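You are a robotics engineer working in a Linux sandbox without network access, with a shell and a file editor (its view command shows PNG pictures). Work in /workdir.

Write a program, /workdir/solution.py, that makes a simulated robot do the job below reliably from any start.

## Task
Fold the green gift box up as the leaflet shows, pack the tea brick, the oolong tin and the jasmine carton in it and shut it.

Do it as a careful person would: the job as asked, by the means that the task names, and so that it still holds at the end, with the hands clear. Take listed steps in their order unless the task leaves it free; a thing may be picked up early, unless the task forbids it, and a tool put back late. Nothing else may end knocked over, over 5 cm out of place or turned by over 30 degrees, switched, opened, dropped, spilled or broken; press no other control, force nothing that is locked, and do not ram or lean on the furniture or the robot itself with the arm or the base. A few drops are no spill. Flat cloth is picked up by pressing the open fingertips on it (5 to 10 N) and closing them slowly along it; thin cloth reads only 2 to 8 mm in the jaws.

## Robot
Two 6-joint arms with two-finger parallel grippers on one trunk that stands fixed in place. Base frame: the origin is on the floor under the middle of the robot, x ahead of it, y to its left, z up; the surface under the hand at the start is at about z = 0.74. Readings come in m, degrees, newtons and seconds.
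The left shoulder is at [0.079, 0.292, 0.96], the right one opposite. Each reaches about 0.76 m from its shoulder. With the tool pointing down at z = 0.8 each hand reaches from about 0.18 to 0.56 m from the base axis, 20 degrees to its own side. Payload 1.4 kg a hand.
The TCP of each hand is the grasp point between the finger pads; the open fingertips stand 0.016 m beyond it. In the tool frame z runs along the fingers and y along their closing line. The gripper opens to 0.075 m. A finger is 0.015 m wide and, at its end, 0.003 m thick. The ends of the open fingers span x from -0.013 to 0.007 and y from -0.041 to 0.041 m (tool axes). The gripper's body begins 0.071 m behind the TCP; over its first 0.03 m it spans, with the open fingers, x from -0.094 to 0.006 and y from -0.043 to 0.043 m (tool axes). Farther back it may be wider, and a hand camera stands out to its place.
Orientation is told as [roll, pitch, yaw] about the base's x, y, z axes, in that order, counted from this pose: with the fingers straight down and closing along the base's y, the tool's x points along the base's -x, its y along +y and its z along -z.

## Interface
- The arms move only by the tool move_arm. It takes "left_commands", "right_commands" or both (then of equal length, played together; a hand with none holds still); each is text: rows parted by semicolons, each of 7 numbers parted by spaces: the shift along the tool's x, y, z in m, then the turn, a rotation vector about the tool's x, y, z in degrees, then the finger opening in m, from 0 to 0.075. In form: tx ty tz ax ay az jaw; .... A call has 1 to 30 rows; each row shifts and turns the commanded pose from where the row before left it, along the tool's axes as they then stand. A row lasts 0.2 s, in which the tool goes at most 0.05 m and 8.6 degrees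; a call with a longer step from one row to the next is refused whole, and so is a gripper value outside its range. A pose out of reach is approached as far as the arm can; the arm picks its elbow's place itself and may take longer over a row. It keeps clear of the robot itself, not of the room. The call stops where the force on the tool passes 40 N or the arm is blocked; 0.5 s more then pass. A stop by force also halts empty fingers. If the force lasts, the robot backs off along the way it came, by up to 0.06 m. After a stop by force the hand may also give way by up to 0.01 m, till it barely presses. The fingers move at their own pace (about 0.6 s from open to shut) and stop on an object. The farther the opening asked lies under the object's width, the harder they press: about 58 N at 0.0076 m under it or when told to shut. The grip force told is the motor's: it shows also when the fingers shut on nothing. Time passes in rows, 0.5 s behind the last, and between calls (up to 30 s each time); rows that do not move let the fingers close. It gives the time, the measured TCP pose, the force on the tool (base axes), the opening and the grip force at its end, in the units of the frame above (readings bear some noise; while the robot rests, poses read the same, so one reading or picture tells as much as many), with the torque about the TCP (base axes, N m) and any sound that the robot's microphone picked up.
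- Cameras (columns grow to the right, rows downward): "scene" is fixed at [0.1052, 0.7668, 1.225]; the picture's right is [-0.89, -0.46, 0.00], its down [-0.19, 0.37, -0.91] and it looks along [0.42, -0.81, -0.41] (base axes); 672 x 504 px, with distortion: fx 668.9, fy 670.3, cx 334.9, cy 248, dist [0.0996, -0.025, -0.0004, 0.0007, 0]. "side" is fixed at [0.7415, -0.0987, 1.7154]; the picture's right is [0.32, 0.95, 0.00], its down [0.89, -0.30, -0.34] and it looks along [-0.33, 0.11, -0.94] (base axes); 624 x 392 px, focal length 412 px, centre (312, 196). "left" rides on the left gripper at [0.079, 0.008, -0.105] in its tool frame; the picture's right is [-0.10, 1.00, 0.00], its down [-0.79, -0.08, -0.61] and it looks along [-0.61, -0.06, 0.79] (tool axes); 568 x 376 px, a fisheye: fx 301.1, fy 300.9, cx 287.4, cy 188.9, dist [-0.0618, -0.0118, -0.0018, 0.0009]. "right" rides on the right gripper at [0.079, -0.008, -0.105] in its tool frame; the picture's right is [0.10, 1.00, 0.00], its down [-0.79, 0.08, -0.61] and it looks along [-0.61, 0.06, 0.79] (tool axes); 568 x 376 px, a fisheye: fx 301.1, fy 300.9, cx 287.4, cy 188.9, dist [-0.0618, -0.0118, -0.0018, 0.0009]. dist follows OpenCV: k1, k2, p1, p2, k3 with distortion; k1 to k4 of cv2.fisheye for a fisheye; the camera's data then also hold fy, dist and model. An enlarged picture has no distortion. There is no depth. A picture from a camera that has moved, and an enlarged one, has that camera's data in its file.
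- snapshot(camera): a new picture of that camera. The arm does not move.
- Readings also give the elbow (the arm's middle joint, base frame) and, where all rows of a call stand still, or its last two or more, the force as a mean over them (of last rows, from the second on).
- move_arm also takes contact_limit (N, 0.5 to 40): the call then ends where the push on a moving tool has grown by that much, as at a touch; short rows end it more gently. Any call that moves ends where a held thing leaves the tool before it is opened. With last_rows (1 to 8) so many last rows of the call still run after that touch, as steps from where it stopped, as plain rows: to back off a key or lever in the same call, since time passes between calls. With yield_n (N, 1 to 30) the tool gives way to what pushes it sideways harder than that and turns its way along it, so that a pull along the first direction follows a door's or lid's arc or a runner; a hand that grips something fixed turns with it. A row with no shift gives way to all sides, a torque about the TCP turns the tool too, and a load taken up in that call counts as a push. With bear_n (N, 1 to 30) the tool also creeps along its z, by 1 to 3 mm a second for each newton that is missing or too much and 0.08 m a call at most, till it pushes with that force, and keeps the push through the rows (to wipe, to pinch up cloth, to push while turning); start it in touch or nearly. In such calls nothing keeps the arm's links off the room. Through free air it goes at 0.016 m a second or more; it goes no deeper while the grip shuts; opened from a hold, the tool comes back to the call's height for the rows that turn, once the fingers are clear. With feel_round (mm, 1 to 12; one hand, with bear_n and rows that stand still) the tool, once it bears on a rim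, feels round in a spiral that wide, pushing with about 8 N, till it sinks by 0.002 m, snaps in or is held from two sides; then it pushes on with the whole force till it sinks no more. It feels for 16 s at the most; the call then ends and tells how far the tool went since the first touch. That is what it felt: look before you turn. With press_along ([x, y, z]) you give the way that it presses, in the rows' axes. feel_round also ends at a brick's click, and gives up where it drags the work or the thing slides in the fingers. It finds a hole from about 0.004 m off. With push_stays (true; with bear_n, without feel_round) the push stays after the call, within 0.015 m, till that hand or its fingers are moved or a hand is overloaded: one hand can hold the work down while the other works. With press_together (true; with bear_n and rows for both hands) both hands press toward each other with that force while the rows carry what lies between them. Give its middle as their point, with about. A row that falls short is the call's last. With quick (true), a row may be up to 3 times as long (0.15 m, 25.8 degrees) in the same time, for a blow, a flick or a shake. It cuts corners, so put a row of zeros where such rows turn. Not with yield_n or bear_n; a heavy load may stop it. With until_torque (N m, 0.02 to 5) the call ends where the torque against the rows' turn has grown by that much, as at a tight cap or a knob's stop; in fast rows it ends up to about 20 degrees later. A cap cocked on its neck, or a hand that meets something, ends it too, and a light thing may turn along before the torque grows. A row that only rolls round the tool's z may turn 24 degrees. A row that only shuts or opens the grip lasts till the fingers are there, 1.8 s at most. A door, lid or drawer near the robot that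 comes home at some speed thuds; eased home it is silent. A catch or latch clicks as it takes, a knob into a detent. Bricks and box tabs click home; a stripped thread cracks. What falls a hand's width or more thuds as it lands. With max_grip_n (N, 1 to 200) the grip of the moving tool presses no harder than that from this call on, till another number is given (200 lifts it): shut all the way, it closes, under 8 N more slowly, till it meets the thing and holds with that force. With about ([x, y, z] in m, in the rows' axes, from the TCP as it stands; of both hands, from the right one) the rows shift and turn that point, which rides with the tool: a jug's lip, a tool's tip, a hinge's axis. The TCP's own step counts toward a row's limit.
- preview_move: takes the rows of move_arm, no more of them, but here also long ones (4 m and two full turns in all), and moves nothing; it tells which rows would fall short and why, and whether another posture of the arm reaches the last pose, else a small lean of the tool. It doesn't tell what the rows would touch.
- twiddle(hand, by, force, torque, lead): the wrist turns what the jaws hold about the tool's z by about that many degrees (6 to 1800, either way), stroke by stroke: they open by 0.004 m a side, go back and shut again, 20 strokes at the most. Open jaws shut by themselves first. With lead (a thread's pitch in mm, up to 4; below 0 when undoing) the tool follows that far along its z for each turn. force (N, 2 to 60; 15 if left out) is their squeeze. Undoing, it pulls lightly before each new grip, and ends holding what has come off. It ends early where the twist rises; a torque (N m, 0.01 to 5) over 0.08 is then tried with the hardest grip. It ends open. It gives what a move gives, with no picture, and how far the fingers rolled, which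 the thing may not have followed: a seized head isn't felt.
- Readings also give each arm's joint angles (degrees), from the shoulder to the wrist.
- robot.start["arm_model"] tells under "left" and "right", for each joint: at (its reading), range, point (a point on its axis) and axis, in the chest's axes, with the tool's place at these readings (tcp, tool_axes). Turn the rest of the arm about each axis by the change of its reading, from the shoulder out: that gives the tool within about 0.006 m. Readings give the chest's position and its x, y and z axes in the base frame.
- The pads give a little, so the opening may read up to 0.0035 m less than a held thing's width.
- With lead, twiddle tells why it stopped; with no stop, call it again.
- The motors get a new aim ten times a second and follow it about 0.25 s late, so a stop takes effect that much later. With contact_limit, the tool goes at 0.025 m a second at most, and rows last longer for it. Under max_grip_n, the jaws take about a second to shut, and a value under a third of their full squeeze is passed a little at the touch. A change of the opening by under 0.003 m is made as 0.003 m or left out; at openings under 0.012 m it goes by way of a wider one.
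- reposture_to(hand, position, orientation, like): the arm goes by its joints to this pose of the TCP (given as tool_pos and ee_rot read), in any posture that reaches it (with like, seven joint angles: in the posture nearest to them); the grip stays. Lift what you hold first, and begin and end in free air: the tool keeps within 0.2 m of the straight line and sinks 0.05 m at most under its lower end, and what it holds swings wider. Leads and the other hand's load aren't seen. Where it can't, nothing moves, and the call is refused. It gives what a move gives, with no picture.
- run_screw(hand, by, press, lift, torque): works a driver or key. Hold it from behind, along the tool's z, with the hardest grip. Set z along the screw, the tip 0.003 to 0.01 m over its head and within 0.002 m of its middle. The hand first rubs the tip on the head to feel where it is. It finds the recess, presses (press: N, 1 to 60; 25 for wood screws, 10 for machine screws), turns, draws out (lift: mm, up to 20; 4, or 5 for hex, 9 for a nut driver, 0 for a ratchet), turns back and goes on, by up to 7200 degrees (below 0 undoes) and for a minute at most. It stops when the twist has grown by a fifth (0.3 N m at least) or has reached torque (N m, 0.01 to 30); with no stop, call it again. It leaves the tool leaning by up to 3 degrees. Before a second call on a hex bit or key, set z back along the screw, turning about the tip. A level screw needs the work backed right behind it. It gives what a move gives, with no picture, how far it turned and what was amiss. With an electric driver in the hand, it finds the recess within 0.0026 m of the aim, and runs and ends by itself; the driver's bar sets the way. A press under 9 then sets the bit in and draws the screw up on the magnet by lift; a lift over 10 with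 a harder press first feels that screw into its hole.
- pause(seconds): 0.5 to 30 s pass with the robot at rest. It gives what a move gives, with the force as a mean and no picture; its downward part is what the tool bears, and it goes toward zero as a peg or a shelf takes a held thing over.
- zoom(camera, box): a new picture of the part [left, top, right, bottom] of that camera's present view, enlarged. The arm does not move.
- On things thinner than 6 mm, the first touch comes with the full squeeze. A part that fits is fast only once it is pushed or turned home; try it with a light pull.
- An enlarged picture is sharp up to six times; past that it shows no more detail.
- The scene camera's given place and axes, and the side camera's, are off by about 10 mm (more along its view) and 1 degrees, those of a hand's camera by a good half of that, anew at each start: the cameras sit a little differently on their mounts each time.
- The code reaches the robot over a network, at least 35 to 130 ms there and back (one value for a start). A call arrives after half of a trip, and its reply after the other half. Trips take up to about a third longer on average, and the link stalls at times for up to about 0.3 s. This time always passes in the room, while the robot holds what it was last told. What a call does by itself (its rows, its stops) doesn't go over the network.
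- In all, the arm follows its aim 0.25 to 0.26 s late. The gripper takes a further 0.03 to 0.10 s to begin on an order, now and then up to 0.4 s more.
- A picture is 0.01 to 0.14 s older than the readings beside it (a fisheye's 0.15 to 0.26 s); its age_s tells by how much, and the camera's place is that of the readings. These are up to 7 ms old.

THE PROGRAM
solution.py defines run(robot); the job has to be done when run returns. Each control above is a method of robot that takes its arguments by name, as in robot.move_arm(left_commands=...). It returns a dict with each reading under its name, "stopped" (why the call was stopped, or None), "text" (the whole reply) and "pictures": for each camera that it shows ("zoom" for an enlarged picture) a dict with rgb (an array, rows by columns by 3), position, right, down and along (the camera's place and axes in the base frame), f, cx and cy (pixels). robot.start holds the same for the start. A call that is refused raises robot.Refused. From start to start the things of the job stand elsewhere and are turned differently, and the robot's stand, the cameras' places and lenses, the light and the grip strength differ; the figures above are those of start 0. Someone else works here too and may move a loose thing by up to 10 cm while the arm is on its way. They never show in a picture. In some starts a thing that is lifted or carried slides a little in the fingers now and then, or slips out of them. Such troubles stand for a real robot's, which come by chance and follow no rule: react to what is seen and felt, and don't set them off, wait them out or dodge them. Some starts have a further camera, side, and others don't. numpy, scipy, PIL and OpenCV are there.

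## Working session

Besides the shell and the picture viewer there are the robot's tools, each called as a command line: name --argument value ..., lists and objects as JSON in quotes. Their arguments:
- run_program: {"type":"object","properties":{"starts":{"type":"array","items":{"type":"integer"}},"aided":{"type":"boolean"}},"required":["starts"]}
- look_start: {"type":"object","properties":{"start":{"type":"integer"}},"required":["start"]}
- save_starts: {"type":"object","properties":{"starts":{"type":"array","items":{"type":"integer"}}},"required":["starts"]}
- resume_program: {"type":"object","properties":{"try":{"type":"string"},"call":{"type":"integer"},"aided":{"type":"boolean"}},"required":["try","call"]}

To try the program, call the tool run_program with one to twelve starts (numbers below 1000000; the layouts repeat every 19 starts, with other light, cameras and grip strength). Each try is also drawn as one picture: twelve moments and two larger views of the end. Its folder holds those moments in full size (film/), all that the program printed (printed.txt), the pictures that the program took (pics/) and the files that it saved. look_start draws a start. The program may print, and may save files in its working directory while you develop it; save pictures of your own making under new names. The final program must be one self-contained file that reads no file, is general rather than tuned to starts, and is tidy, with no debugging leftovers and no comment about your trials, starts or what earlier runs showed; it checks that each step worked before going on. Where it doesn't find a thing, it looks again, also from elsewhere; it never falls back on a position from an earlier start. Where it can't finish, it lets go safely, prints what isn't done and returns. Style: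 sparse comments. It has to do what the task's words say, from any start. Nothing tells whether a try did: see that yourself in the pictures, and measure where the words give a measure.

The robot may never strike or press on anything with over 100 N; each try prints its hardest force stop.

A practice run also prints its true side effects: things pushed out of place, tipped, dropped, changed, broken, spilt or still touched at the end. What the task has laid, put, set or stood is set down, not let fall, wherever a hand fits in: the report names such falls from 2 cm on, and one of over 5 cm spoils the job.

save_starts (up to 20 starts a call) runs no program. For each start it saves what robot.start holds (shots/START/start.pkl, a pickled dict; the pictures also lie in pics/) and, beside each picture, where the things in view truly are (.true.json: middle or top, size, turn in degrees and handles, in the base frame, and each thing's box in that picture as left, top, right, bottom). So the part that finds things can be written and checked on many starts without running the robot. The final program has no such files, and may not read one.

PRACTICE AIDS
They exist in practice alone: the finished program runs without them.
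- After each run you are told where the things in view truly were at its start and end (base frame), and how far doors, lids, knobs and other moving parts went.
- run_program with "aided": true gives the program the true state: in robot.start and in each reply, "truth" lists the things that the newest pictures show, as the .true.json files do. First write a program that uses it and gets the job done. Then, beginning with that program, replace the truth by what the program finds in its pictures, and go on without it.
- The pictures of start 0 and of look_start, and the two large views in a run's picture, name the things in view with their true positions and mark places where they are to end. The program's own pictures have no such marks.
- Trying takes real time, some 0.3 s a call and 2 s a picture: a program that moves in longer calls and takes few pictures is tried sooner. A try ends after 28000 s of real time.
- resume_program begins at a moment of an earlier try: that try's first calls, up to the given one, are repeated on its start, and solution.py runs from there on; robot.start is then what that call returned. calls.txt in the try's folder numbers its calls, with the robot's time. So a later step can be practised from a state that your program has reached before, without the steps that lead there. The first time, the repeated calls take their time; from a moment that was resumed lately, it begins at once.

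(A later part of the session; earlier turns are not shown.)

run_program --starts '[41,42,48,50,53,54,55,56,57,59,63,64]' --aided true

```text
start 41: the program ran to its end; ended at 1199 s after 689 calls; force stops 0; side effects: none; picture: runs/080_start41/film.png
truly, at the start (base frame, m): green gift box middle [0.275, -0.103, 0.741], turned -87.0 degrees; tea brick middle [0.497, 0.197, 0.75], turned -110.0 degrees; green gift box inside top [0.279, -0.103, 0.743], turned -87.0 degrees; oolong tin middle [0.391, 0.18, 0.751], turned -169.0 degrees; jasmine carton middle [0.386, -0.366, 0.751], turned -69.0 degrees; green gift box left wall top middle [0.268, 0.052, 0.741], turned to 0.0 degrees (shut 90.0, open 0.0); green gift box left inner wall middle [0.267, 0.083, 0.741], turned to 0.0 degrees (shut 90.0, open 0.0); green gift box left outer wall middle [0.269, 0.019, 0.741], turned to -0.0 degrees (shut 90.0, open 0.0); green gift box left back ear middle [0.351, 0.014, 0.741], turned to 0.0 degrees (shut 90.0, open 0.0); green gift box left front ear middle [0.188, 0.007, 0.741], turned to -0.0 degrees (shut 90.0, open 0.0); green gift box left lid wing middle [0.435, 0.008, 0.741], turned to 0.0 degrees (shut 90.0, open 0.0); green gift box back wall middle [0.358, -0.099, 0.741], turned to -0.0 degrees (shut 90.0, open 0.0); green gift box right outer wall middle [0.281, -0.225, 0.741], turned to -0.0 degrees (shut 90.0, open 0.0); green gift box front wall middle [0.192, -0.107, 0.741], turned to 0.0 degrees (shut 90.0, open 0.0); green gift box right back ear middle [0.362, -0.213, 0.741], turned to 0.0 degrees (shut 90.0, open 0.0); green gift box right wall top middle [0.282, -0.258, 0.741], turned to 0.0 degrees (shut 90.0, open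 0.0)
truly, at the end (base frame, m): green gift box middle [0.374, -0.01, 0.741], turned -85.0 degrees; tea brick middle [0.384, 0.04, 0.753], turned -96.0 degrees; green gift box inside top [0.378, -0.01, 0.743], turned -85.0 degrees; oolong tin middle [0.387, -0.002, 0.754], turned -94.0 degrees; jasmine carton middle [0.384, -0.053, 0.754], turned -85.0 degrees; green gift box right wall top middle [0.382, -0.1, 0.8], turned to 81.7 degrees (shut 90.0, open 0.0); green gift box left wall top middle [0.367, 0.08, 0.799], turned to 94.9 degrees (shut 90.0, open 0.0); green gift box right front ear middle [0.351, -0.103, 0.769], turned to 89.5 degrees (shut 90.0, open 0.0); green gift box left outer wall middle [0.367, 0.083, 0.771], turned to 89.6 degrees (shut 90.0, open 0.0); green gift box right outer wall middle [0.382, -0.103, 0.771], turned to 89.6 degrees (shut 90.0, open 0.0); green gift box right lid wing middle [0.382, -0.091, 0.776], turned to 92.4 degrees (shut 90.0, open 0.0); green gift box left lid wing middle [0.369, 0.071, 0.776], turned to 90.8 degrees (shut 90.0, open 0.0); green gift box left front ear middle [0.337, 0.077, 0.769], turned to 89.5 degrees (shut 90.0, open 0.0); green gift box right inner wall middle [0.381, -0.096, 0.772], turned to 97.5 degrees (shut 90.0, open 0.0); green gift box left inner wall middle [0.367, 0.076, 0.77], turned to 85.2 degrees (shut 90.0, open 0.0); green gift box left back ear middle [0.397, 0.082, 0.769], turned to 89.5 degrees (shut 90.0, open 0.0)
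truly, parts that move: green gift box left wall top turns from 90 (shut) to 0 (open) degrees: 0 at the start, 0 to 98.4 on the way, 94.9 at the end; green gift box left inner wall turns from 90 (shut) to 0 (open) degrees: 0 at the start, -0.1 to 110 on the way, 85.2 at the end; green gift box left outer wall turns from 90 (shut) to 0 (open) degrees: -0 at the start, -0 to 90.4 on the way, 89.6 at the end; green gift box left back ear turns from 90 (shut) to 0 (open) degrees: 0 at the start, -41.8 to 147.8 on the way, 89.5 at the end; green gift box left front ear turns from 90 (shut) to 0 (open) degrees: -0 at the start, -24.7 to 149.9 on the way, 89.5 at the end; green gift box left lid wing turns from 90 (shut) to 0 (open) degrees: 0 at the start, 0 to 153.5 on the way, 90.8 at the end; green gift box back wall turns from 90 (shut) to 0 (open) degrees: -0 at the start, -0.1 to 150.3 on the way, 91 at the end; green gift box right outer wall turns from 90 (shut) to 0 (open) degrees: -0 at the start, -0 to 90.5 on the way, 89.6 at the end
#10 left hand out of reach, approached as far as the arm can: row 2 (row 2: the arm would meet the other arm; short by 0.007 m and 7.0; #11 left hand out of reach, approached as far as the arm can: row 1 (row 1: the arm would meet the other arm; short by 0.005 m and 7.0; #12 left hand out of reach, approached as far as the arm can: row 1 (row 1: the arm would meet the other arm; short by 0.006 m and 8.0; #13 left hand out of reach, approached as far as the arm can: row 1 (row 1: the arm would meet the other arm; short by 0.007 m and 8.0; #36 found(5) tea -7 -6 ool -3 1 jas -7 6; #36 take jas 0/15; #49 take tea 0/15; #65 take ool 0/15; #178 348 -6 -180 fix -2 4 -0; misfit 0.8 4 sights 1/0.3 1/0.2
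#194 tuck=5; #210 tuck=8; #226 tuck=17; #243 back=57 ag0.80; #270 back=89 Lbe=-20 Rbe=-21; #286 349 -4 179; #302 front=10 back=76; #318 front=19 tuck=14; #334 front=27; #359 front=88 Lfe=-9 Rfe=-11 Lbe=-17 Rbe=-16; #372 365 -4 -89; #397 front=77 Rfe=87 Rbe=90; #422 Lfe=91 Lbe=89; #457 click, click; #467 front=89 back=88 Rfe=90 Rout=91 Rtop=84 Rinn=96; #512 Lout=92 Ltop=84 Linn=96; #516 click, click; #523; #523 take tea 0/30; #542; in -34 11; #542 take ool 0/30; #561; in -3 11; #561 take jas 0/30; #580 368 -8 -87; in 47 5; #603 tuck=9 Rwin=94; #626 Lwin=92 Rwin=91; #651 369 -8 -86 lid=-11 tuck=64; #689 373 -8 -85 back=92 lid=90 tuck=90 AGAIN; DONE 689 cpu 136
tea tilt 0 in box -49 14 13; ool tilt 0 in box -7 14 14; jas tilt 0 in box 44 6 14;

start 42: the program ran to its end; ended at 187 s after 147 calls; force stops 0; side effects: none; picture: runs/080_start42/film.png
truly, at the start (base frame, m): green gift box middle [0.373, 0.059, 0.741], turned -157.0 degrees; tea brick middle [0.244, 0.307, 0.75], turned 79.0 degrees; green gift box inside top [0.374, 0.055, 0.743], turned -157.0 degrees; oolong tin middle [0.358, 0.473, 0.751], turned 177.0 degrees; jasmine carton middle [0.255, -0.301, 0.751], turned 59.0 degrees; green gift box right outer wall middle [0.261, 0.01, 0.741], turned to -0.0 degrees (shut 90.0, open 0.0); green gift box right back ear middle [0.301, -0.062, 0.741], turned to 0.0 degrees (shut 90.0, open 0.0); green gift box right wall top middle [0.231, -0.003, 0.741], turned to 0.0 degrees (shut 90.0, open 0.0); green gift box right inner wall middle [0.202, -0.016, 0.741], turned to 0.0 degrees (shut 90.0, open 0.0); green gift box right front ear middle [0.236, 0.088, 0.741], turned to -0.0 degrees (shut 90.0, open 0.0); green gift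 box right lid wing middle [0.344, -0.134, 0.741], turned to 0.0 degrees (shut 90.0, open 0.0); green gift box back wall middle [0.406, -0.018, 0.741], turned to -0.0 degrees (shut 90.0, open 0.0); green gift box front wall middle [0.34, 0.135, 0.741], turned to 0.0 degrees (shut 90.0, open 0.0); green gift box lid middle [0.438, -0.092, 0.741], turned to -0.0 degrees (shut 90.0, open 0.0); green gift box tuck flap middle [0.469, -0.163, 0.741], turned to -0.0 degrees (shut 90.0, open 0.0); green gift box left back ear middle [0.51, 0.029, 0.741], turned to 0.0 degrees (shut 90.0, open 0.0)
truly, at the end (base frame, m): green gift box middle [0.373, 0.059, 0.741], turned -157.0 degrees; tea brick middle [0.453, 0.4, 0.75], turned 89.0 degrees; green gift box inside top [0.374, 0.055, 0.743], turned -157.0 degrees; oolong tin middle [0.358, 0.473, 0.751], turned 177.0 degrees; jasmine carton middle [0.255, -0.301, 0.751], turned 59.0 degrees; green gift box front wall middle [0.34, 0.135, 0.741], turned to 0.0 degrees (shut 90.0, open 0.0); green gift box right lid wing middle [0.344, -0.134, 0.741], turned to 0.0 degrees (shut 90.0, open 0.0); green gift box left front ear middle [0.445, 0.179, 0.741], turned to -0.0 degrees (shut 90.0, open 0.0); green gift box tuck flap middle [0.469, -0.163, 0.741], turned to -0.0 degrees (shut 90.0, open 0.0); green gift box right back ear middle [0.301, -0.062, 0.741], turned to 0.0 degrees (shut 90.0, open 0.0); green gift box right front ear middle [0.236, 0.088, 0.741], turned to -0.0 degrees (shut 90.0, open 0.0); green gift box lid middle [0.438, -0.092, 0.741], turned to -0.0 degrees (shut 90.0, open 0.0); green gift box left outer wall middle [0.485, 0.107, 0.741], turned to -0.0 degrees (shut 90.0, open 0.0); green gift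 box left wall top middle [0.515, 0.12, 0.741], turned to 0.0 degrees (shut 90.0, open 0.0); green gift box back wall middle [0.406, -0.018, 0.741], turned to -0.0 degrees (shut 90.0, open 0.0); green gift box right outer wall middle [0.261, 0.01, 0.741], turned to -0.0 degrees (shut 90.0, open 0.0)
truly, parts that move: green gift box right outer wall turns from 90 (shut) to 0 (open) degrees: -0 at the start, -0 to -0 on the way, -0 at the end; green gift box right back ear turns from 90 (shut) to 0 (open) degrees: 0 at the start, 0 to 0 on the way, 0 at the end; green gift box right wall top turns from 90 (shut) to 0 (open) degrees: 0 at the start, 0 to 0 on the way, 0 at the end; green gift box right inner wall turns from 90 (shut) to 0 (open) degrees: 0 at the start, 0 to 0 on the way, 0 at the end; green gift box right front ear turns from 90 (shut) to 0 (open) degrees: -0 at the start, -0 to -0 on the way, -0 at the end; green gift box right lid wing turns from 90 (shut) to 0 (open) degrees: 0 at the start, 0 to 0 on the way, 0 at the end; green gift box back wall turns from 90 (shut) to 0 (open) degrees: -0 at the start, -0 to -0 on the way, -0 at the end; green gift box front wall turns from 90 (shut) to 0 (open) degrees: 0 at the start, 0 to 0 on the way, 0 at the end
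#34 found(5) tea -14 3 ool -18 0 jas -2 10; #34 take tea 150/-20; #47 take jas 180/-20; #50 UNSEEN jas 0.52; #53 UNSEEN jas 0.52; #59 found(6) jas -4 8; #59 take jas 180/-20; #62 UNSEEN jas 0.47; #65 UNSEEN jas 0.47; #70 found(5) jas -4 9; #70 take jas 180/-20; #73 UNSEEN jas 0.49; #76 UNSEEN jas 0.49; #81 found(5) jas -4 9; #81 take jas 180/-20; #84 UNSEEN jas 0.48; #87 UNSEEN jas 0.48; #92 found(5) jas -4 9; #92 take jas 180/-20; #95 UNSEEN jas 0.44; #98 UNSEEN jas 0.44; #103 found(5) jas -4 9; #103 take jas 180/-20; #106 UNSEEN jas 0.47; #109 UNSEEN jas 0.47; #114 found(5) jas -4 9; #114 take jas 180/-20; #117 UNSEEN jas 0.46; #120 UNSEEN jas 0.47; #125 found(5) jas -3 9; #125 take jas 180/-20; #128 UNSEEN jas 0.46; #131 UNSEEN jas 0.46; #136 found(5) jas -3 9; #136 take jas 180/-20; #139 UNSEEN jas 0.47; #142 UNSEEN jas 0.47; #147 found(5) jas -3 9; GIVEUP the jasmine carton could not be set aside [('main', 2033), ('perform', 1901), ('clear_table', 1778), ('repeat', 1751)]

start 48: the program ran to its end; ended at 1111 s after 643 calls; force stops 0; side effects: none; picture: runs/080_start48/film.png
truly, at the start (base frame, m): green gift box middle [0.323, -0.007, 0.741], turned -83.0 degrees; tea brick middle [0.539, 0.239, 0.75], turned 44.0 degrees; green gift box inside top [0.327, -0.007, 0.743], turned -83.0 degrees; oolong tin middle [0.277, 0.282, 0.751], turned -34.0 degrees; jasmine carton middle [0.229, -0.263, 0.751], turned -2.0 degrees; green gift box front wall middle [0.241, -0.018, 0.741], turned to 0.0 degrees (shut 90.0, open 0.0); green gift box left inner wall middle [0.3, 0.178, 0.741], turned to 0.0 degrees (shut 90.0, open 0.0); green gift box left wall top middle [0.304, 0.146, 0.741], turned to 0.0 degrees (shut 90.0, open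 0.0); green gift box right front ear middle [0.256, -0.13, 0.741], turned to -0.0 degrees (shut 90.0, open 0.0); green gift box left outer wall middle [0.308, 0.114, 0.741], turned to -0.0 degrees (shut 90.0, open 0.0); green gift box right outer wall middle [0.338, -0.129, 0.741], turned to -0.0 degrees (shut 90.0, open 0.0); green gift box left back ear middle [0.39, 0.116, 0.741], turned to 0.0 degrees (shut 90.0, open 0.0); green gift box right wall top middle [0.342, -0.161, 0.741], turned to 0.0 degrees (shut 90.0, open 0.0); green gift box left front ear middle [0.228, 0.095, 0.741], turned to -0.0 degrees (shut 90.0, open 0.0); green gift box back wall middle [0.405, 0.003, 0.741], turned to -0.0 degrees (shut 90.0, open 0.0); green gift box right inner wall middle [0.346, -0.193, 0.741], turned to 0.0 degrees (shut 90.0, open 0.0)
truly, at the end (base frame, m): green gift box middle [0.351, -0.003, 0.741], turned -89.0 degrees; tea brick middle [0.362, 0.047, 0.753], turned 82.0 degrees; green gift box inside top [0.355, -0.003, 0.743], turned -89.0 degrees; oolong tin middle [0.362, 0.005, 0.754], turned -95.0 degrees; jasmine carton middle [0.355, -0.046, 0.754], turned 91.0 degrees; green gift box left wall top middle [0.349, 0.087, 0.799], turned to 93.8 degrees (shut 90.0, open 0.0); green gift box right wall top middle [0.353, -0.094, 0.8], turned to 80.8 degrees (shut 90.0, open 0.0); green gift box left outer wall middle [0.349, 0.09, 0.771], turned to 89.5 degrees (shut 90.0, open 0.0); green gift box left lid wing middle [0.35, 0.079, 0.776], turned to 89.1 degrees (shut 90.0, open 0.0); green gift box right front ear middle [0.323, -0.094, 0.769], turned to 89.5 degrees (shut 90.0, open 0.0); green gift box right outer wall middle [0.354, -0.097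, 0.771], turned to 89.6 degrees (shut 90.0, open 0.0); green gift box right lid wing middle [0.354, -0.085, 0.776], turned to 91.8 degrees (shut 90.0, open 0.0); green gift box left front ear middle [0.319, 0.086, 0.769], turned to 89.5 degrees (shut 90.0, open 0.0); green gift box right inner wall middle [0.353, -0.09, 0.772], turned to 98.4 degrees (shut 90.0, open 0.0); green gift box left inner wall middle [0.349, 0.083, 0.771], turned to 85.5 degrees (shut 90.0, open 0.0); green gift box left back ear middle [0.379, 0.087, 0.769], turned to 89.5 degrees (shut 90.0, open 0.0)
truly, parts that move: green gift box front wall turns from 90 (shut) to 0 (open) degrees: 0 at the start, 0 to 149 on the way, 89.4 at the end; green gift box left inner wall turns from 90 (shut) to 0 (open) degrees: 0 at the start, 0 to 107.6 on the way, 85.5 at the end; green gift box left wall top turns from 90 (shut) to 0 (open) degrees: 0 at the start, -0.1 to 99.3 on the way, 93.8 at the end; green gift box right front ear turns from 90 (shut) to 0 (open) degrees: -0 at the start, -29.6 to 145.7 on the way, 89.5 at the end; green gift box left outer wall turns from 90 (shut) to 0 (open) degrees: -0 at the start, -0 to 90.4 on the way, 89.5 at the end; green gift box right outer wall turns from 90 (shut) to 0 (open) degrees: -0 at the start, -0 to 90.4 on the way, 89.6 at the end; green gift box left back ear turns from 90 (shut) to 0 (open) degrees: 0 at the start, -55.1 to 148.9 on the way, 89.5 at the end; green gift box right wall top turns from 90 (shut) to 0 (open) degrees: 0 at the start, -0.1 to 99.5 on the way, 80.8 at the end
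#53 found(24) tea 6 1 ool 9 0 jas 20 1; #53 take ool 0/15; #66 take jas 180/15; #79 take tea 180/15; #182 377 -5 -175 fix 15 5 -0; misfit 0.5 3 sights 1/0.2 1/0.2
#198 tuck=7; #214 tuck=17; #231 back=56; #259 back=92 Lbe=-28 Rbe=-29; #275 front=6; #291 front=13 back=77 tuck=14; #307 front=21 Lbe=-25 Rbe=-26; #333 377 -12 -174 front=89 Lfe=-13 Rfe=-13; #346 365 1 -90; #371 front=78 Rfe=88 Rbe=89; #396 Lfe=91 Lbe=89; #426 click, click; #436 front=89 back=88 Rout=91 Rtop=84 Rinn=96; #469 click, click; #480 Lout=90 Ltop=84 Linn=96; #480 take tea 0/30; #499; in -35 6; #499 take ool 0/30; #518; in -5 8; #518 take jas 0/30; #537 367 3 -88; in 45 3; #559 tuck=9 Rwin=93; #581 Lwin=90; #606 lid=-13 tuck=66; #643 back=92 lid=91 tuck=90 AGAIN; DONE 643 cpu 127
tea tilt 0 in box -50 12 13; ool tilt 0 in box -8 11 14; jas tilt 0 in box 43 3 14;

start 50: the program ran to its end; ended at 1100 s after 638 calls; force stops 0; side effects: none; picture: runs/080_start50/film.png
truly, at the start (base frame, m): green gift box middle [0.44, -0.048, 0.741], turned -104.0 degrees; tea brick middle [0.539, 0.261, 0.75], turned -2.0 degrees; green gift box inside top [0.444, -0.048, 0.743], turned -104.0 degrees; oolong tin middle [0.648, 0.217, 0.751], turned 87.0 degrees; jasmine carton middle [0.554, -0.305, 0.751], turned -167.0 degrees; green gift box right front ear middle [0.334, -0.139, 0.741], turned to -0.0 degrees (shut 90.0, open 0.0); green gift box front wall middle [0.36, -0.028, 0.741], turned to 0.0 degrees (shut 90.0, open 0.0); green gift box right outer wall middle [0.412, -0.167, 0.741], turned to -0.0 degrees (shut 90.0, open 0.0); green gift box right wall top middle [0.404, -0.198, 0.741], turned to 0.0 degrees (shut 90.0, open 0.0); green gift box right inner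 wall middle [0.397, -0.229, 0.741], turned to 0.0 degrees (shut 90.0, open 0.0); green gift box left front ear middle [0.388, 0.082, 0.741], turned to -0.0 degrees (shut 90.0, open 0.0); green gift box right back ear middle [0.493, -0.177, 0.741], turned to 0.0 degrees (shut 90.0, open 0.0); green gift box back wall middle [0.521, -0.067, 0.741], turned to -0.0 degrees (shut 90.0, open 0.0); green gift box left outer wall middle [0.469, 0.072, 0.741], turned to -0.0 degrees (shut 90.0, open 0.0); green gift box left wall top middle [0.477, 0.103, 0.741], turned to 0.0 degrees (shut 90.0, open 0.0); green gift box left inner wall middle [0.484, 0.134, 0.741], turned to 0.0 degrees (shut 90.0, open 0.0)
truly, at the end (base frame, m): green gift box middle [0.371, -0.007, 0.741], turned -91.0 degrees; tea brick middle [0.381, 0.047, 0.753], turned -99.0 degrees; oolong tin middle [0.376, 0.002, 0.754], turned 85.0 degrees; jasmine carton middle [0.37, -0.05, 0.754], turned -91.0 degrees; green gift box right wall top middle [0.37, -0.097, 0.8], turned to 81.0 degrees (shut 90.0, open 0.0); green gift box left wall top middle [0.373, 0.083, 0.799], turned to 94.9 degrees (shut 90.0, open 0.0); green gift box right outer wall middle [0.369, -0.1, 0.771], turned to 89.6 degrees (shut 90.0, open 0.0); green gift box right front ear middle [0.339, -0.097, 0.769], turned to 89.5 degrees (shut 90.0, open 0.0); green gift box right lid wing middle [0.371, -0.086, 0.776], turned to 97.2 degrees (shut 90.0, open 0.0); green gift box right inner wall middle [0.37, -0.093, 0.772], turned to 98.2 degrees (shut 90.0, open 0.0); green gift box left front ear middle [0.342, 0.084, 0.769], turned to 89.5 degrees (shut 90.0, open 0.0); green gift box left outer wall middle [0.373, 0.087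, 0.771], turned to 89.6 degrees (shut 90.0, open 0.0); green gift box left lid wing middle [0.373, 0.075, 0.776], turned to 89.8 degrees (shut 90.0, open 0.0); green gift box left inner wall middle [0.373, 0.08, 0.77], turned to 85.2 degrees (shut 90.0, open 0.0); green gift box right back ear middle [0.399, -0.098, 0.769], turned to 89.5 degrees (shut 90.0, open 0.0); green gift box left back ear middle [0.402, 0.083, 0.769], turned to 89.5 degrees (shut 90.0, open 0.0)
truly, parts that move: green gift box right front ear turns from 90 (shut) to 0 (open) degrees: -0 at the start, -24.9 to 147.2 on the way, 89.5 at the end; green gift box front wall turns from 90 (shut) to 0 (open) degrees: 0 at the start, 0 to 147.1 on the way, 89.3 at the end; green gift box right outer wall turns from 90 (shut) to 0 (open) degrees: -0 at the start, -0 to 90.5 on the way, 89.6 at the end; green gift box right wall top turns from 90 (shut) to 0 (open) degrees: 0 at the start, 0 to 98.5 on the way, 81 at the end; green gift box right inner wall turns from 90 (shut) to 0 (open) degrees: 0 at the start, -0.1 to 108.1 on the way, 98.2 at the end; green gift box left front ear turns from 90 (shut) to 0 (open) degrees: -0 at the start, -24.9 to 150.6 on the way, 89.5 at the end; green gift box right back ear turns from 90 (shut) to 0 (open) degrees: 0 at the start, -35.7 to 152.9 on the way, 89.5 at the end; green gift box back wall turns from 90 (shut) to 0 (open) degrees: -0 at the start, -0.1 to 148.7 on the way, 91 at the end
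#34 found(5) tea -5 -2 ool -4 0 jas -2 9; #34 take jas 0/15; #50 take tea 0/15; #63 take ool 180/15; #178 408 -3 -176 fix -3 4 -0; misfit 0.5 5 sights 2/0.3 2/0.2
#194 tuck=6; #210 tuck=13; #227 back=56; #256 back=88 Lbe=-18 Rbe=-18; #272 front=5; #288 front=13 back=76; #304 front=21; #334 405 5 -177 front=88 back=73 Lfe=-10 Rfe=-11 Lbe=-13; #347 368 -1 -91; #372 front=78 Rfe=89 Rbe=93; #397 Lfe=91 Lbe=88; #427 click, click; #437 front=89 back=88 Rbe=90 Rout=91 Rtop=84 Rinn=96; #467 click, click; #477 Lout=91 Ltop=84 Linn=96; #477 take tea 0/30; #496; in -36 6; #496 take ool 0/30; #515; in -7 2; #515 take jas 0/30; #534 370 -5 -89; in 47 -2; #557 369 -3 -90 tuck=8 Rwin=99; #580 Lwin=91 Rwin=91 Rwin!91/98; #605 lid=-14 tuck=66 Rwin!91/98; #638 lid=93 tuck=86 ag0.76 Rwin!91/97; DONE 638 cpu 123
tea tilt 0 in box -54 9 13; ool tilt 0 in box -9 5 14; jas tilt 0 in box 43 -0 14;

start 53: the program ran to its end; ended at 1266 s after 704 calls; force stops 0; side effects: none; picture: runs/080_start53/film.png
truly, at the start (base frame, m): green gift box middle [0.35, -0.077, 0.741], turned -64.0 degrees; tea brick middle [0.38, 0.293, 0.75], turned -161.0 degrees; green gift box inside top [0.353, -0.076, 0.743], turned -64.0 degrees; oolong tin middle [0.498, 0.216, 0.751], turned -68.0 degrees; jasmine carton middle [0.279, -0.487, 0.751], turned -74.0 degrees; green gift box front wall middle [0.275, -0.113, 0.741], turned to 0.0 degrees (shut 90.0, open 0.0); green gift box right front ear middle [0.326, -0.215, 0.741], turned to -0.0 degrees (shut 90.0, open 0.0); green gift box right outer wall middle [0.403, -0.188, 0.741], turned to -0.0 degrees (shut 90.0, open 0.0); green gift box left inner wall middle [0.269, 0.091, 0.741], turned to 0.0 degrees (shut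 90.0, open 0.0); green gift box left wall top middle [0.283, 0.062, 0.741], turned to 0.0 degrees (shut 90.0, open 0.0); green gift box right wall top middle [0.417, -0.217, 0.741], turned to 0.0 degrees (shut 90.0, open 0.0); green gift box left back ear middle [0.374, 0.06, 0.741], turned to 0.0 degrees (shut 90.0, open 0.0); green gift box left outer wall middle [0.297, 0.033, 0.741], turned to -0.0 degrees (shut 90.0, open 0.0); green gift box left front ear middle [0.227, -0.01, 0.741], turned to -0.0 degrees (shut 90.0, open 0.0); green gift box back wall middle [0.425, -0.041, 0.741], turned to -0.0 degrees (shut 90.0, open 0.0); green gift box right back ear middle [0.473, -0.144, 0.741], turned to 0.0 degrees (shut 90.0, open 0.0)
truly, at the end (base frame, m): green gift box middle [0.38, 0.006, 0.741], turned -87.0 degrees; tea brick middle [0.391, 0.057, 0.753], turned -99.0 degrees; green gift box inside top [0.384, 0.006, 0.743], turned -87.0 degrees; jasmine carton middle [0.383, -0.039, 0.754], turned -86.0 degrees; green gift box left wall top middle [0.375, 0.096, 0.799], turned to 94.9 degrees (shut 90.0, open 0.0); green gift box right wall top middle [0.385, -0.084, 0.8], turned to 88.9 degrees (shut 90.0, open 0.0); green gift box left outer wall middle [0.375, 0.099, 0.771], turned to 89.6 degrees (shut 90.0, open 0.0); green gift box left lid wing middle [0.376, 0.087, 0.776], turned to 91.9 degrees (shut 90.0, open 0.0); green gift box left front ear middle [0.345, 0.094, 0.769], turned to 89.5 degrees (shut 90.0, open 0.0); green gift box left inner wall middle [0.375, 0.092, 0.77], turned to 84.8 degrees (shut 90.0, open 0.0); green gift box left back ear middle [0.405, 0.098, 0.769], turned to 89.5 degrees (shut 90.0, open 0.0); green gift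 box right front ear middle [0.354, -0.086, 0.769], turned to 89.5 degrees (shut 90.0, open 0.0); green gift box right outer wall middle [0.385, -0.087, 0.771], turned to 89.5 degrees (shut 90.0, open 0.0); green gift box right lid wing middle [0.385, -0.074, 0.776], turned to 95.7 degrees (shut 90.0, open 0.0); green gift box right inner wall middle [0.385, -0.08, 0.771], turned to 90.4 degrees (shut 90.0, open 0.0); green gift box lid middle [0.38, 0.006, 0.797], turned to 91.5 degrees (shut 90.0, open 0.0)
truly, parts that move: green gift box front wall turns from 90 (shut) to 0 (open) degrees: 0 at the start, 0 to 148.4 on the way, 89.3 at the end; green gift box right front ear turns from 90 (shut) to 0 (open) degrees: -0 at the start, -27.8 to 148.2 on the way, 89.5 at the end; green gift box right outer wall turns from 90 (shut) to 0 (open) degrees: -0 at the start, -0.2 to 90.5 on the way, 89.5 at the end; green gift box left inner wall turns from 90 (shut) to 0 (open) degrees: 0 at the start, -0.1 to 99.5 on the way, 84.8 at the end; green gift box left wall top turns from 90 (shut) to 0 (open) degrees: 0 at the start, -0.1 to 98.8 on the way, 94.9 at the end; green gift box right wall top turns from 90 (shut) to 0 (open) degrees: 0 at the start, -0.1 to 96.5 on the way, 88.9 at the end; green gift box left back ear turns from 90 (shut) to 0 (open) degrees: 0 at the start, -34.6 to 150.9 on the way, 89.5 at the end; green gift box left outer wall turns from 90 (shut) to 0 (open) degrees: -0 at the start, -0 to 90.5 on the way, 89.6 at the end
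#34 found(5) tea -14 3 ool -11 0 jas -3 13; #34 take jas 0/15; #50 take tea 0/15; #63 take ool 0/15; #177 375 -2 -179 fix -9 3 -0; misfit 0.8 4 sights 2/0.4 2/0.2
#193 tuck=5; #209 tuck=15; #226 back=57; #254 back=88 Lbe=-17 Rbe=-17; #270 front=5; #286 front=15 back=75; #302 front=23; #328 front=88 Lfe=-11 Rfe=-12 Lbe=-12 Rbe=-13; #341 365 -0 -90; #366 371 10 -87 Rfe=16 Rbe=92; #385 front=78 Rfe=90; #410 Lfe=90 Lbe=91; #459 368 9 -88 front=88 back=85 Rbe=75 Rout=52 Rtop=80 Rinn=36 Rtop!80/53 Rbe!75/86 Rinn!36/64; #497 Rbe=90 Rout=91 Rtop=83 Rinn=96; #501 click, click; #508 back=88; #531 click, click; #543 Lout=91 Ltop=84 Linn=96; #543 take tea 0/30; #562; in -33 6; #562 take ool 0/30; #581; in -5 7; #581 take jas 0/30; #600 372 7 -87; in 48 -0; #623 tuck=9 Rwin=97; #646 Lwin=93 Rwin=91 Rwin!91/96; #671 lid=-11 tuck=64 Rwin!91/96; #704 lid=93 tuck=89 ag0.69 Rwin!91/96; DONE 704 cpu 137
tea tilt 0 in box -50 14 13; ool tilt 0 in box -4 8 14; jas tilt 0 in box 45 1 14;

start 54: the program ran to its end; ended at 1212 s after 706 calls; force stops 0; side effects: none; picture: runs/080_start54/film.png
truly, at the start (base frame, m): green gift box middle [0.438, 0.034, 0.741], turned -65.0 degrees; tea brick middle [0.368, 0.323, 0.75], turned -80.0 degrees; green gift box inside top [0.441, 0.036, 0.743], turned -65.0 degrees; oolong tin middle [0.623, 0.285, 0.751], turned -4.0 degrees; jasmine carton middle [0.481, -0.369, 0.751], turned 85.0 degrees; green gift box right front ear middle [0.411, -0.103, 0.741], turned to -0.0 degrees (shut 90.0, open 0.0); green gift box front wall middle [0.363, 0.0, 0.741], turned to 0.0 degrees (shut 90.0, open 0.0); green gift box right outer wall middle [0.489, -0.077, 0.741], turned to -0.0 degrees (shut 90.0, open 0.0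); green gift box right wall top middle [0.503, -0.106, 0.741], turned to 0.0 degrees (shut 90.0, open 0.0); green gift box left front ear middle [0.316, 0.103, 0.741], turned to -0.0 degrees (shut 90.0, open 0.0); green gift box right inner wall middle [0.516, -0.135, 0.741], turned to 0.0 degrees (shut 90.0, open 0.0); green gift box left inner wall middle [0.36, 0.204, 0.741], turned to 0.0 degrees (shut 90.0, open 0.0); green gift box left wall top middle [0.373, 0.175, 0.741], turned to 0.0 degrees (shut 90.0, open 0.0); green gift box left outer wall middle [0.386, 0.146, 0.741], turned to -0.0 degrees (shut 90.0, open 0.0); green gift box right back ear middle [0.559, -0.035, 0.741], turned to 0.0 degrees (shut 90.0, open 0.0); green gift box back wall middle [0.513, 0.069, 0.741], turned to -0.0 degrees (shut 90.0, open 0.0)
truly, at the end (base frame, m): green gift box middle [0.368, 0.003, 0.742], turned -86.0 degrees; tea brick middle [0.377, 0.052, 0.753], turned -95.0 degrees; green gift box inside top [0.372, 0.003, 0.743], turned -86.0 degrees; oolong tin middle [0.378, 0.009, 0.754], turned -93.0 degrees; jasmine carton middle [0.377, -0.042, 0.754], turned 93.0 degrees; green gift box right wall top middle [0.374, -0.087, 0.8], turned to 89.3 degrees (shut 90.0, open 0.0); green gift box left wall top middle [0.363, 0.093, 0.799], turned to 95.0 degrees (shut 90.0, open 0.0); green gift box right front ear middle [0.344, -0.089, 0.769], turned to 89.5 degrees (shut 90.0, open 0.0); green gift box right outer wall middle [0.374, -0.091, 0.771], turned to 89.5 degrees (shut 90.0, open 0.0); green gift box right lid wing middle [0.374, -0.078, 0.776], turned to 92.8 degrees (shut 90.0, open 0.0); green gift box left outer wall middle [0.362, 0.096, 0.771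], turned to 89.6 degrees (shut 90.0, open 0.0); green gift box left lid wing middle [0.364, 0.085, 0.776], turned to 89.3 degrees (shut 90.0, open 0.0); green gift box right inner wall middle [0.374, -0.083, 0.771], turned to 90.0 degrees (shut 90.0, open 0.0); green gift box left front ear middle [0.332, 0.091, 0.769], turned to 89.5 degrees (shut 90.0, open 0.0); green gift box left inner wall middle [0.363, 0.089, 0.77], turned to 85.3 degrees (shut 90.0, open 0.0); green gift box left back ear middle [0.392, 0.095, 0.769], turned to 89.5 degrees (shut 90.0, open 0.0)
truly, parts that move: green gift box right front ear turns from 90 (shut) to 0 (open) degrees: -0 at the start, -27.8 to 146.5 on the way, 89.5 at the end; green gift box front wall turns from 90 (shut) to 0 (open) degrees: 0 at the start, 0 to 148.5 on the way, 89.3 at the end; green gift box right outer wall turns from 90 (shut) to 0 (open) degrees: -0 at the start, -0 to 90.5 on the way, 89.5 at the end; green gift box right wall top turns from 90 (shut) to 0 (open) degrees: 0 at the start, 0 to 97.4 on the way, 89.3 at the end; green gift box left front ear turns from 90 (shut) to 0 (open) degrees: -0 at the start, -27.8 to 155.3 on the way, 89.5 at the end; green gift box right inner wall turns from 90 (shut) to 0 (open) degrees: 0 at the start, -0.1 to 111.3 on the way, 90 at the end; green gift box left inner wall turns from 90 (shut) to 0 (open) degrees: 0 at the start, 0 to 99.8 on the way, 85.3 at the end; green gift box left wall top turns from 90 (shut) to 0 (open) degrees: 0 at the start, -0.1 to 98.6 on the way, 95 at the end
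#34 found(5) tea 5 -6 ool 3 -16 jas -7 -6; #34 take jas 180/15; #47 take tea 0/15; #60 take ool 195/15; HITCH #67 the left hand cannot reach a pose that it needs [('stow', 1774), ('shift', 1572), ('carry', 1981), ('carry', 1548), ('release', 1531)]
#74 UNSEEN ool 0.49; #80 found(6) ool 5 -12; #80 take ool -15/30; #186 408 -4 -178 fix 1 -8 -0; misfit 1.0 9 sights 2/0.3 2/0.3
#202 tuck=6; #218 tuck=9; #234 tuck=17; #251 back=57 tuck=19; #280 back=87 tuck=17 Lbe=-15 Rbe=-15; #296 front=6; #312 front=15 back=76; #328 408 9 -179 front=21; #355 409 6 179 front=88 back=73 Lfe=-12 Rfe=-12 Lbe=-12 Rbe=-12; #368 373 -4 -91; #393 378 1 -90 Rfe=26 Rbe=90; #412 front=77 Rfe=88; #437 Lfe=94 Lbe=88; #486 front=89 back=86 Rout=91 Rtop=84 Rinn=96; #490 click, click; #497; #521 click, click; #533 back=90 Lfe=90 Lout=90 Ltop=84 Linn=96; #546; #546 take tea 0/30; #565; in -31 6; #565 take ool 0/30; #584; in -2 6; #584 take jas 0/30; #603 369 -4 -88; in 48 7; #626 tuck=10 Rwin=94; #648 Lwin=90 Rwin=91; #673 lid=-12 tuck=66; #706 lid=93 tuck=86 ag0.75; DONE 706 cpu 135
tea tilt 0 in box -48 12 13; ool tilt 0 in box -5 10 14; jas tilt 0 in box 46 6 14;

start 55: the program ran to its end; ended at 1140 s after 652 calls; force stops 0; side effects: none; picture: runs/080_start55/film.png
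truly, at the start (base frame, m): green gift box middle [0.358, 0.034, 0.741], turned -125.0 degrees; tea brick middle [0.282, 0.348, 0.75], turned -100.0 degrees; green gift box inside top [0.362, 0.031, 0.743], turned -125.0 degrees; oolong tin middle [0.38, 0.381, 0.751], turned 112.0 degrees; jasmine carton middle [0.331, -0.223, 0.751], turned -103.0 degrees; green gift box right front ear middle [0.226, -0.012, 0.741], turned to -0.0 degrees (shut 90.0, open 0.0); green gift box left front ear middle [0.358, 0.174, 0.741], turned to -0.0 degrees (shut 90.0, open 0.0); green gift box right outer wall middle [0.287, -0.066, 0.741], turned to -0.0 degrees (shut 90.0, open 0.0); green gift box front wall middle [0.291, 0.082, 0.741], turned to 0.0 degrees (shut 90.0, open 0.0); green gift box right wall top middle [0.269, -0.093, 0.741], turned to 0.0 degrees (shut 90.0, open 0.0); green gift box left inner wall middle [0.467, 0.186, 0.741], turned to 0.0 degrees (shut 90.0, open 0.0); green gift box left wall top middle [0.448, 0.16, 0.741], turned to 0.0 degrees (shut 90.0, open 0.0); green gift box right inner wall middle [0.25, -0.118, 0.741], turned to 0.0 degrees (shut 90.0, open 0.0); green gift box right back ear middle [0.359, -0.106, 0.741], turned to 0.0 degrees (shut 90.0, open 0.0); green gift box left outer wall middle [0.429, 0.133, 0.741], turned to -0.0 degrees (shut 90.0, open 0.0); green gift box back wall middle [0.426, -0.015, 0.741], turned to -0.0 degrees (shut 90.0, open 0.0)
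truly, at the end (base frame, m): green gift box middle [0.368, -0.009, 0.741], turned -88.0 degrees; tea brick middle [0.374, 0.046, 0.753], turned -95.0 degrees; green gift box inside top [0.372, -0.009, 0.743], turned -88.0 degrees; oolong tin middle [0.375, 0.002, 0.754], turned 88.0 degrees; jasmine carton middle [0.379, -0.052, 0.754], turned -87.0 degrees; green gift box left wall top middle [0.365, 0.081, 0.799], turned to 94.9 degrees (shut 90.0, open 0.0); green gift box right wall top middle [0.372, -0.099, 0.8], turned to 81.3 degrees (shut 90.0, open 0.0); green gift box left outer wall middle [0.365, 0.085, 0.771], turned to 89.6 degrees (shut 90.0, open 0.0); green gift box left lid wing middle [0.366, 0.073, 0.776], turned to 91.6 degrees (shut 90.0, open 0.0); green gift box left front ear middle [0.334, 0.08, 0.769], turned to 89.5 degrees (shut 90.0, open 0.0); green gift box left inner wall middle [0.365, 0.078, 0.77], turned to 84.9 degrees (shut 90.0, open 0.0); green gift box right front ear middle [0.341, -0.1, 0.769], turned to 89.5 degrees (shut 90.0, open 0.0); green gift box right outer wall middle [0.372, -0.102, 0.771], turned to 89.6 degrees (shut 90.0, open 0.0); green gift box right lid wing middle [0.372, -0.09, 0.776], turned to 92.6 degrees (shut 90.0, open 0.0); green gift box left back ear middle [0.395, 0.082, 0.769], turned to 89.5 degrees (shut 90.0, open 0.0); green gift box right inner wall middle [0.372, -0.095, 0.772], turned to 98.0 degrees (shut 90.0, open 0.0)
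truly, parts that move: green gift box right front ear turns from 90 (shut) to 0 (open) degrees: -0 at the start, -27.8 to 144.7 on the way, 89.5 at the end; green gift box left front ear turns from 90 (shut) to 0 (open) degrees: -0 at the start, -27.8 to 152.5 on the way, 89.5 at the end; green gift box right outer wall turns from 90 (shut) to 0 (open) degrees: -0 at the start, -0 to 90.5 on the way, 89.6 at the end; green gift box front wall turns from 90 (shut) to 0 (open) degrees: 0 at the start, 0 to 148.4 on the way, 89.4 at the end; green gift box right wall top turns from 90 (shut) to 0 (open) degrees: 0 at the start, 0 to 98.5 on the way, 81.3 at the end; green gift box left inner wall turns from 90 (shut) to 0 (open) degrees: 0 at the start, 0 to 109.1 on the way, 84.9 at the end; green gift box left wall top turns from 90 (shut) to 0 (open) degrees: 0 at the start, 0 to 99.5 on the way, 94.9 at the end; green gift box right inner wall turns from 90 (shut) to 0 (open) degrees: 0 at the start, -0.1 to 106.5 on the way, 98 at the end
#34 found(5) tea -11 -8 ool -11 -5 jas -1 3; #34 take ool 180/15; #50 take tea 0/-20; #66 take tea 0/15; #79 take jas 0/15; #174 380 -2 -178 fix -3 6 -0; misfit 0.7 3 sights 1/0.2 1/0.2
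#190 tuck=4; #206; #222 tuck=13; #239 back=56 Rbe=-7; #267 381 -4 -179 back=87 Lbe=-20 Rbe=-20; #283 front=3; #299 front=11 back=75; #315 front=20; #341 379 -6 -177 front=88 Lfe=-11 Rfe=-12 Lbe=-17; #354 366 -3 -90 Rbe=-17; #379 front=79 Rfe=87 Rbe=89; #404 Lfe=92 Lbe=91; #437 click, click; #448 front=90 back=89 Rfe=90 Rout=90 Rtop=84 Rinn=96; #476 click, click; #486 Lout=90 Ltop=84 Linn=96; #486 take tea 0/30; #505; in -34 4; #505 take ool 0/30; #524; in -5 4; #524 take jas 0/30; #543 365 -6 -88; in 50 11; #566 tuck=9 Rwin=94; #589 Lwin=94 Rwin=91; #614 lid=-12 tuck=64 Lwin=91; #652 back=92 lid=90 tuck=90 AGAIN; DONE 652 cpu 122
tea tilt 0 in box -55 8 13; ool tilt 0 in box -11 7 14; jas tilt 0 in box 43 9 14;

start 56: the program ran to its end; ended at 1127 s after 626 calls; force stops 0; side effects: none; picture: runs/080_start56/film.png
truly, at the start (base frame, m): green gift box middle [0.481, -0.115, 0.741], turned -92.0 degrees; tea brick middle [0.684, 0.079, 0.75], turned -168.0 degrees; green gift box inside top [0.485, -0.115, 0.743], turned -92.0 degrees; oolong tin middle [0.497, 0.244, 0.751], turned 143.0 degrees; jasmine carton middle [0.418, -0.413, 0.751], turned -86.0 degrees; green gift box right front ear middle [0.394, -0.225, 0.741], turned to -0.0 degrees (shut 90.0, open 0.0); green gift box left front ear middle [0.404, 0.002, 0.741], turned to -0.0 degrees (shut 90.0, open 0.0); green gift box front wall middle [0.398, -0.111, 0.741], turned to 0.0 degrees (shut 90.0, open 0.0); green gift box right outer wall middle [0.476, -0.237, 0.741], turned to -0.0 degrees (shut 90.0, open 0.0); green gift box right wall top middle [0.474, -0.269, 0.741], turned to 0.0 degrees (shut 90.0, open 0.0); green gift box right inner wall middle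 [0.473, -0.301, 0.741], turned to 0.0 degrees (shut 90.0, open 0.0); green gift box left inner wall middle [0.489, 0.072, 0.741], turned to 0.0 degrees (shut 90.0, open 0.0); green gift box left wall top middle [0.487, 0.04, 0.741], turned to 0.0 degrees (shut 90.0, open 0.0); green gift box left outer wall middle [0.486, 0.008, 0.741], turned to -0.0 degrees (shut 90.0, open 0.0); green gift box right back ear middle [0.558, -0.232, 0.741], turned to 0.0 degrees (shut 90.0, open 0.0); green gift box back wall middle [0.564, -0.118, 0.741], turned to -0.0 degrees (shut 90.0, open 0.0)
truly, at the end (base frame, m): green gift box middle [0.36, 0.005, 0.741], turned -88.0 degrees; tea brick middle [0.372, 0.058, 0.753], turned -99.0 degrees; green gift box inside top [0.364, 0.005, 0.743], turned -88.0 degrees; oolong tin middle [0.371, 0.012, 0.754], turned 87.0 degrees; jasmine carton middle [0.371, -0.038, 0.754], turned -88.0 degrees; green gift box right wall top middle [0.364, -0.086, 0.8], turned to 82.0 degrees (shut 90.0, open 0.0); green gift box left wall top middle [0.357, 0.095, 0.799], turned to 94.9 degrees (shut 90.0, open 0.0); green gift box right outer wall middle [0.364, -0.089, 0.771], turned to 89.6 degrees (shut 90.0, open 0.0); green gift box right lid wing middle [0.365, -0.076, 0.776], turned to 93.7 degrees (shut 90.0, open 0.0); green gift box right front ear middle [0.334, -0.087, 0.769], turned to 89.5 degrees (shut 90.0, open 0.0); green gift box right inner wall middle [0.364, -0.082, 0.772], turned to 97.3 degrees (shut 90.0, open 0.0); green gift box left outer wall middle [0.357, 0.098, 0.771], turned to 89.6 degrees (shut 90.0, open 0.0); green gift box left lid wing middle [0.358, 0.087, 0.776], turned to 88.9 degrees (shut 90.0,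 open 0.0); green gift box left front ear middle [0.326, 0.093, 0.769], turned to 89.5 degrees (shut 90.0, open 0.0); green gift box left inner wall middle [0.357, 0.091, 0.77], turned to 85.4 degrees (shut 90.0, open 0.0); green gift box right back ear middle [0.394, -0.084, 0.769], turned to 89.5 degrees (shut 90.0, open 0.0)
truly, parts that move: green gift box right front ear turns from 90 (shut) to 0 (open) degrees: -0 at the start, -27.8 to 147.2 on the way, 89.5 at the end; green gift box left front ear turns from 90 (shut) to 0 (open) degrees: -0 at the start, -27.8 to 151.2 on the way, 89.5 at the end; green gift box front wall turns from 90 (shut) to 0 (open) degrees: 0 at the start, 0 to 148.5 on the way, 89.3 at the end; green gift box right outer wall turns from 90 (shut) to 0 (open) degrees: -0 at the start, -0.1 to 90.4 on the way, 89.6 at the end; green gift box right wall top turns from 90 (shut) to 0 (open) degrees: 0 at the start, -0.1 to 99.5 on the way, 82 at the end; green gift box right inner wall turns from 90 (shut) to 0 (open) degrees: 0 at the start, 0 to 109 on the way, 97.3 at the end; green gift box left inner wall turns from 90 (shut) to 0 (open) degrees: 0 at the start, 0 to 99.5 on the way, 85.4 at the end; green gift box left wall top turns from 90 (shut) to 0 (open) degrees: 0 at the start, -0.1 to 98.9 on the way, 94.9 at the end
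#34 found(5) tea 5 -22 ool 11 -11 jas -13 -5; #34 take jas 0/15; #47 take ool 180/15; #68 take tea 0/30; #166 409 -6 -175 fix 1 -8 -0; misfit 1.0 5 sights 2/0.3 3/0.3
#182 tuck=6; #198 tuck=13; #215 back=58 tuck=16; #245 back=92 tuck=12 Lbe=-30 Rbe=-30; #261 front=7; #277 front=13 back=78 Lbe=-27; #293 408 4 -176 front=21 Lbe=-24; #321 406 5 -177 front=89 Lfe=-12 Rfe=-12; #334 369 -1 -90; #359 front=78 Rfe=89 Rbe=91; #384 front=74 Lfe=92 Lbe=86; #419 click, click; #430 front=89 back=88 Rout=90 Rtop=84 Rinn=96; #453 click, click; #465 Lbe=90 Lout=90 Ltop=84 Linn=96; #465 take tea 0/30; #484; in -35 7; #484 take ool 0/30; #503; in -6 9; #503 take jas 0/30; #522 367 -2 -89; in 41 7; #545 tuck=9 Rwin=95; #568 Lwin=90 Rwin=91; #593 363 -3 -90 lid=-12 tuck=65; #626 lid=93 tuck=88 ag0.77 ERR 3.2 0.3 -1.7; DONE 626 cpu 118
tea tilt 0 in box -53 14 13; ool tilt 0 in box -7 11 14; jas tilt 0 in box 43 9 14;

start 57: the program ran to its end; ended at 1062 s after 612 calls; force stops 0; side effects: none; picture: runs/080_start57/film.png
truly, at the start (base frame, m): green gift box middle [0.4, 0.003, 0.741], turned -146.0 degrees; tea brick middle [0.49, 0.307, 0.75], turned 99.0 degrees; green gift box inside top [0.403, 0.0, 0.743], turned -146.0 degrees; oolong tin middle [0.44, 0.22, 0.751], turned -76.0 degrees; jasmine carton middle [0.355, -0.276, 0.751], turned 75.0 degrees; green gift box right outer wall middle [0.299, -0.065, 0.741], turned to -0.0 degrees (shut 90.0, open 0.0); green gift box right wall top middle [0.272, -0.083, 0.741], turned to -0.0 degrees (shut 90.0, open 0.0); green gift box right back ear middle [0.352, -0.128, 0.741], turned to 0.0 degrees (shut 90.0, open 0.0); green gift box right inner wall middle [0.246, -0.101, 0.741], turned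 to -0.0 degrees (shut 90.0, open 0.0); green gift box right front ear middle [0.26, 0.007, 0.741], turned to -0.0 degrees (shut 90.0, open 0.0); green gift box back wall middle [0.447, -0.066, 0.741], turned to -0.0 degrees (shut 90.0, open 0.0); green gift box front wall middle [0.354, 0.072, 0.741], turned to 0.0 degrees (shut 90.0, open 0.0); green gift box right lid wing middle [0.407, -0.191, 0.741], turned to 0.0 degrees (shut 90.0, open 0.0); green gift box lid middle [0.493, -0.133, 0.741], turned to -0.0 degrees (shut 90.0, open 0.0); green gift box left back ear middle [0.54, -0.001, 0.741], turned to 0.0 degrees (shut 90.0, open 0.0); green gift box left outer wall middle [0.502, 0.072, 0.741], turned to -0.0 degrees (shut 90.0, open 0.0)
truly, at the end (base frame, m): green gift box middle [0.378, 0.002, 0.741], turned -87.0 degrees; tea brick middle [0.388, 0.054, 0.753], turned 83.0 degrees; green gift box inside top [0.382, 0.002, 0.743], turned -87.0 degrees; oolong tin middle [0.387, 0.012, 0.754], turned -94.0 degrees; jasmine carton middle [0.379, -0.04, 0.754], turned 93.0 degrees; green gift box right wall top middle [0.382, -0.088, 0.8], turned to 80.1 degrees (shut 90.0, open 0.0); green gift box left wall top middle [0.374, 0.092, 0.799], turned to 93.9 degrees (shut 90.0, open 0.0); green gift box right front ear middle [0.351, -0.09, 0.769], turned to 89.5 degrees (shut 90.0, open 0.0); green gift box right outer wall middle [0.382, -0.092, 0.771], turned to 89.6 degrees (shut 90.0, open 0.0); green gift box right lid wing middle [0.382, -0.078, 0.776], turned to 94.6 degrees (shut 90.0, open 0.0); green gift box left outer wall middle [0.374, 0.095, 0.771], turned to 89.5 degrees (shut 90.0, open 0.0); green gift box right inner wall middle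 [0.382, -0.085, 0.772], turned to 99.0 degrees (shut 90.0, open 0.0); green gift box left front ear middle [0.343, 0.09, 0.769], turned to 89.5 degrees (shut 90.0, open 0.0); green gift box left lid wing middle [0.375, 0.084, 0.776], turned to 90.0 degrees (shut 90.0, open 0.0); green gift box left inner wall middle [0.374, 0.088, 0.771], turned to 85.4 degrees (shut 90.0, open 0.0); green gift box left back ear middle [0.404, 0.093, 0.769], turned to 89.5 degrees (shut 90.0, open 0.0)
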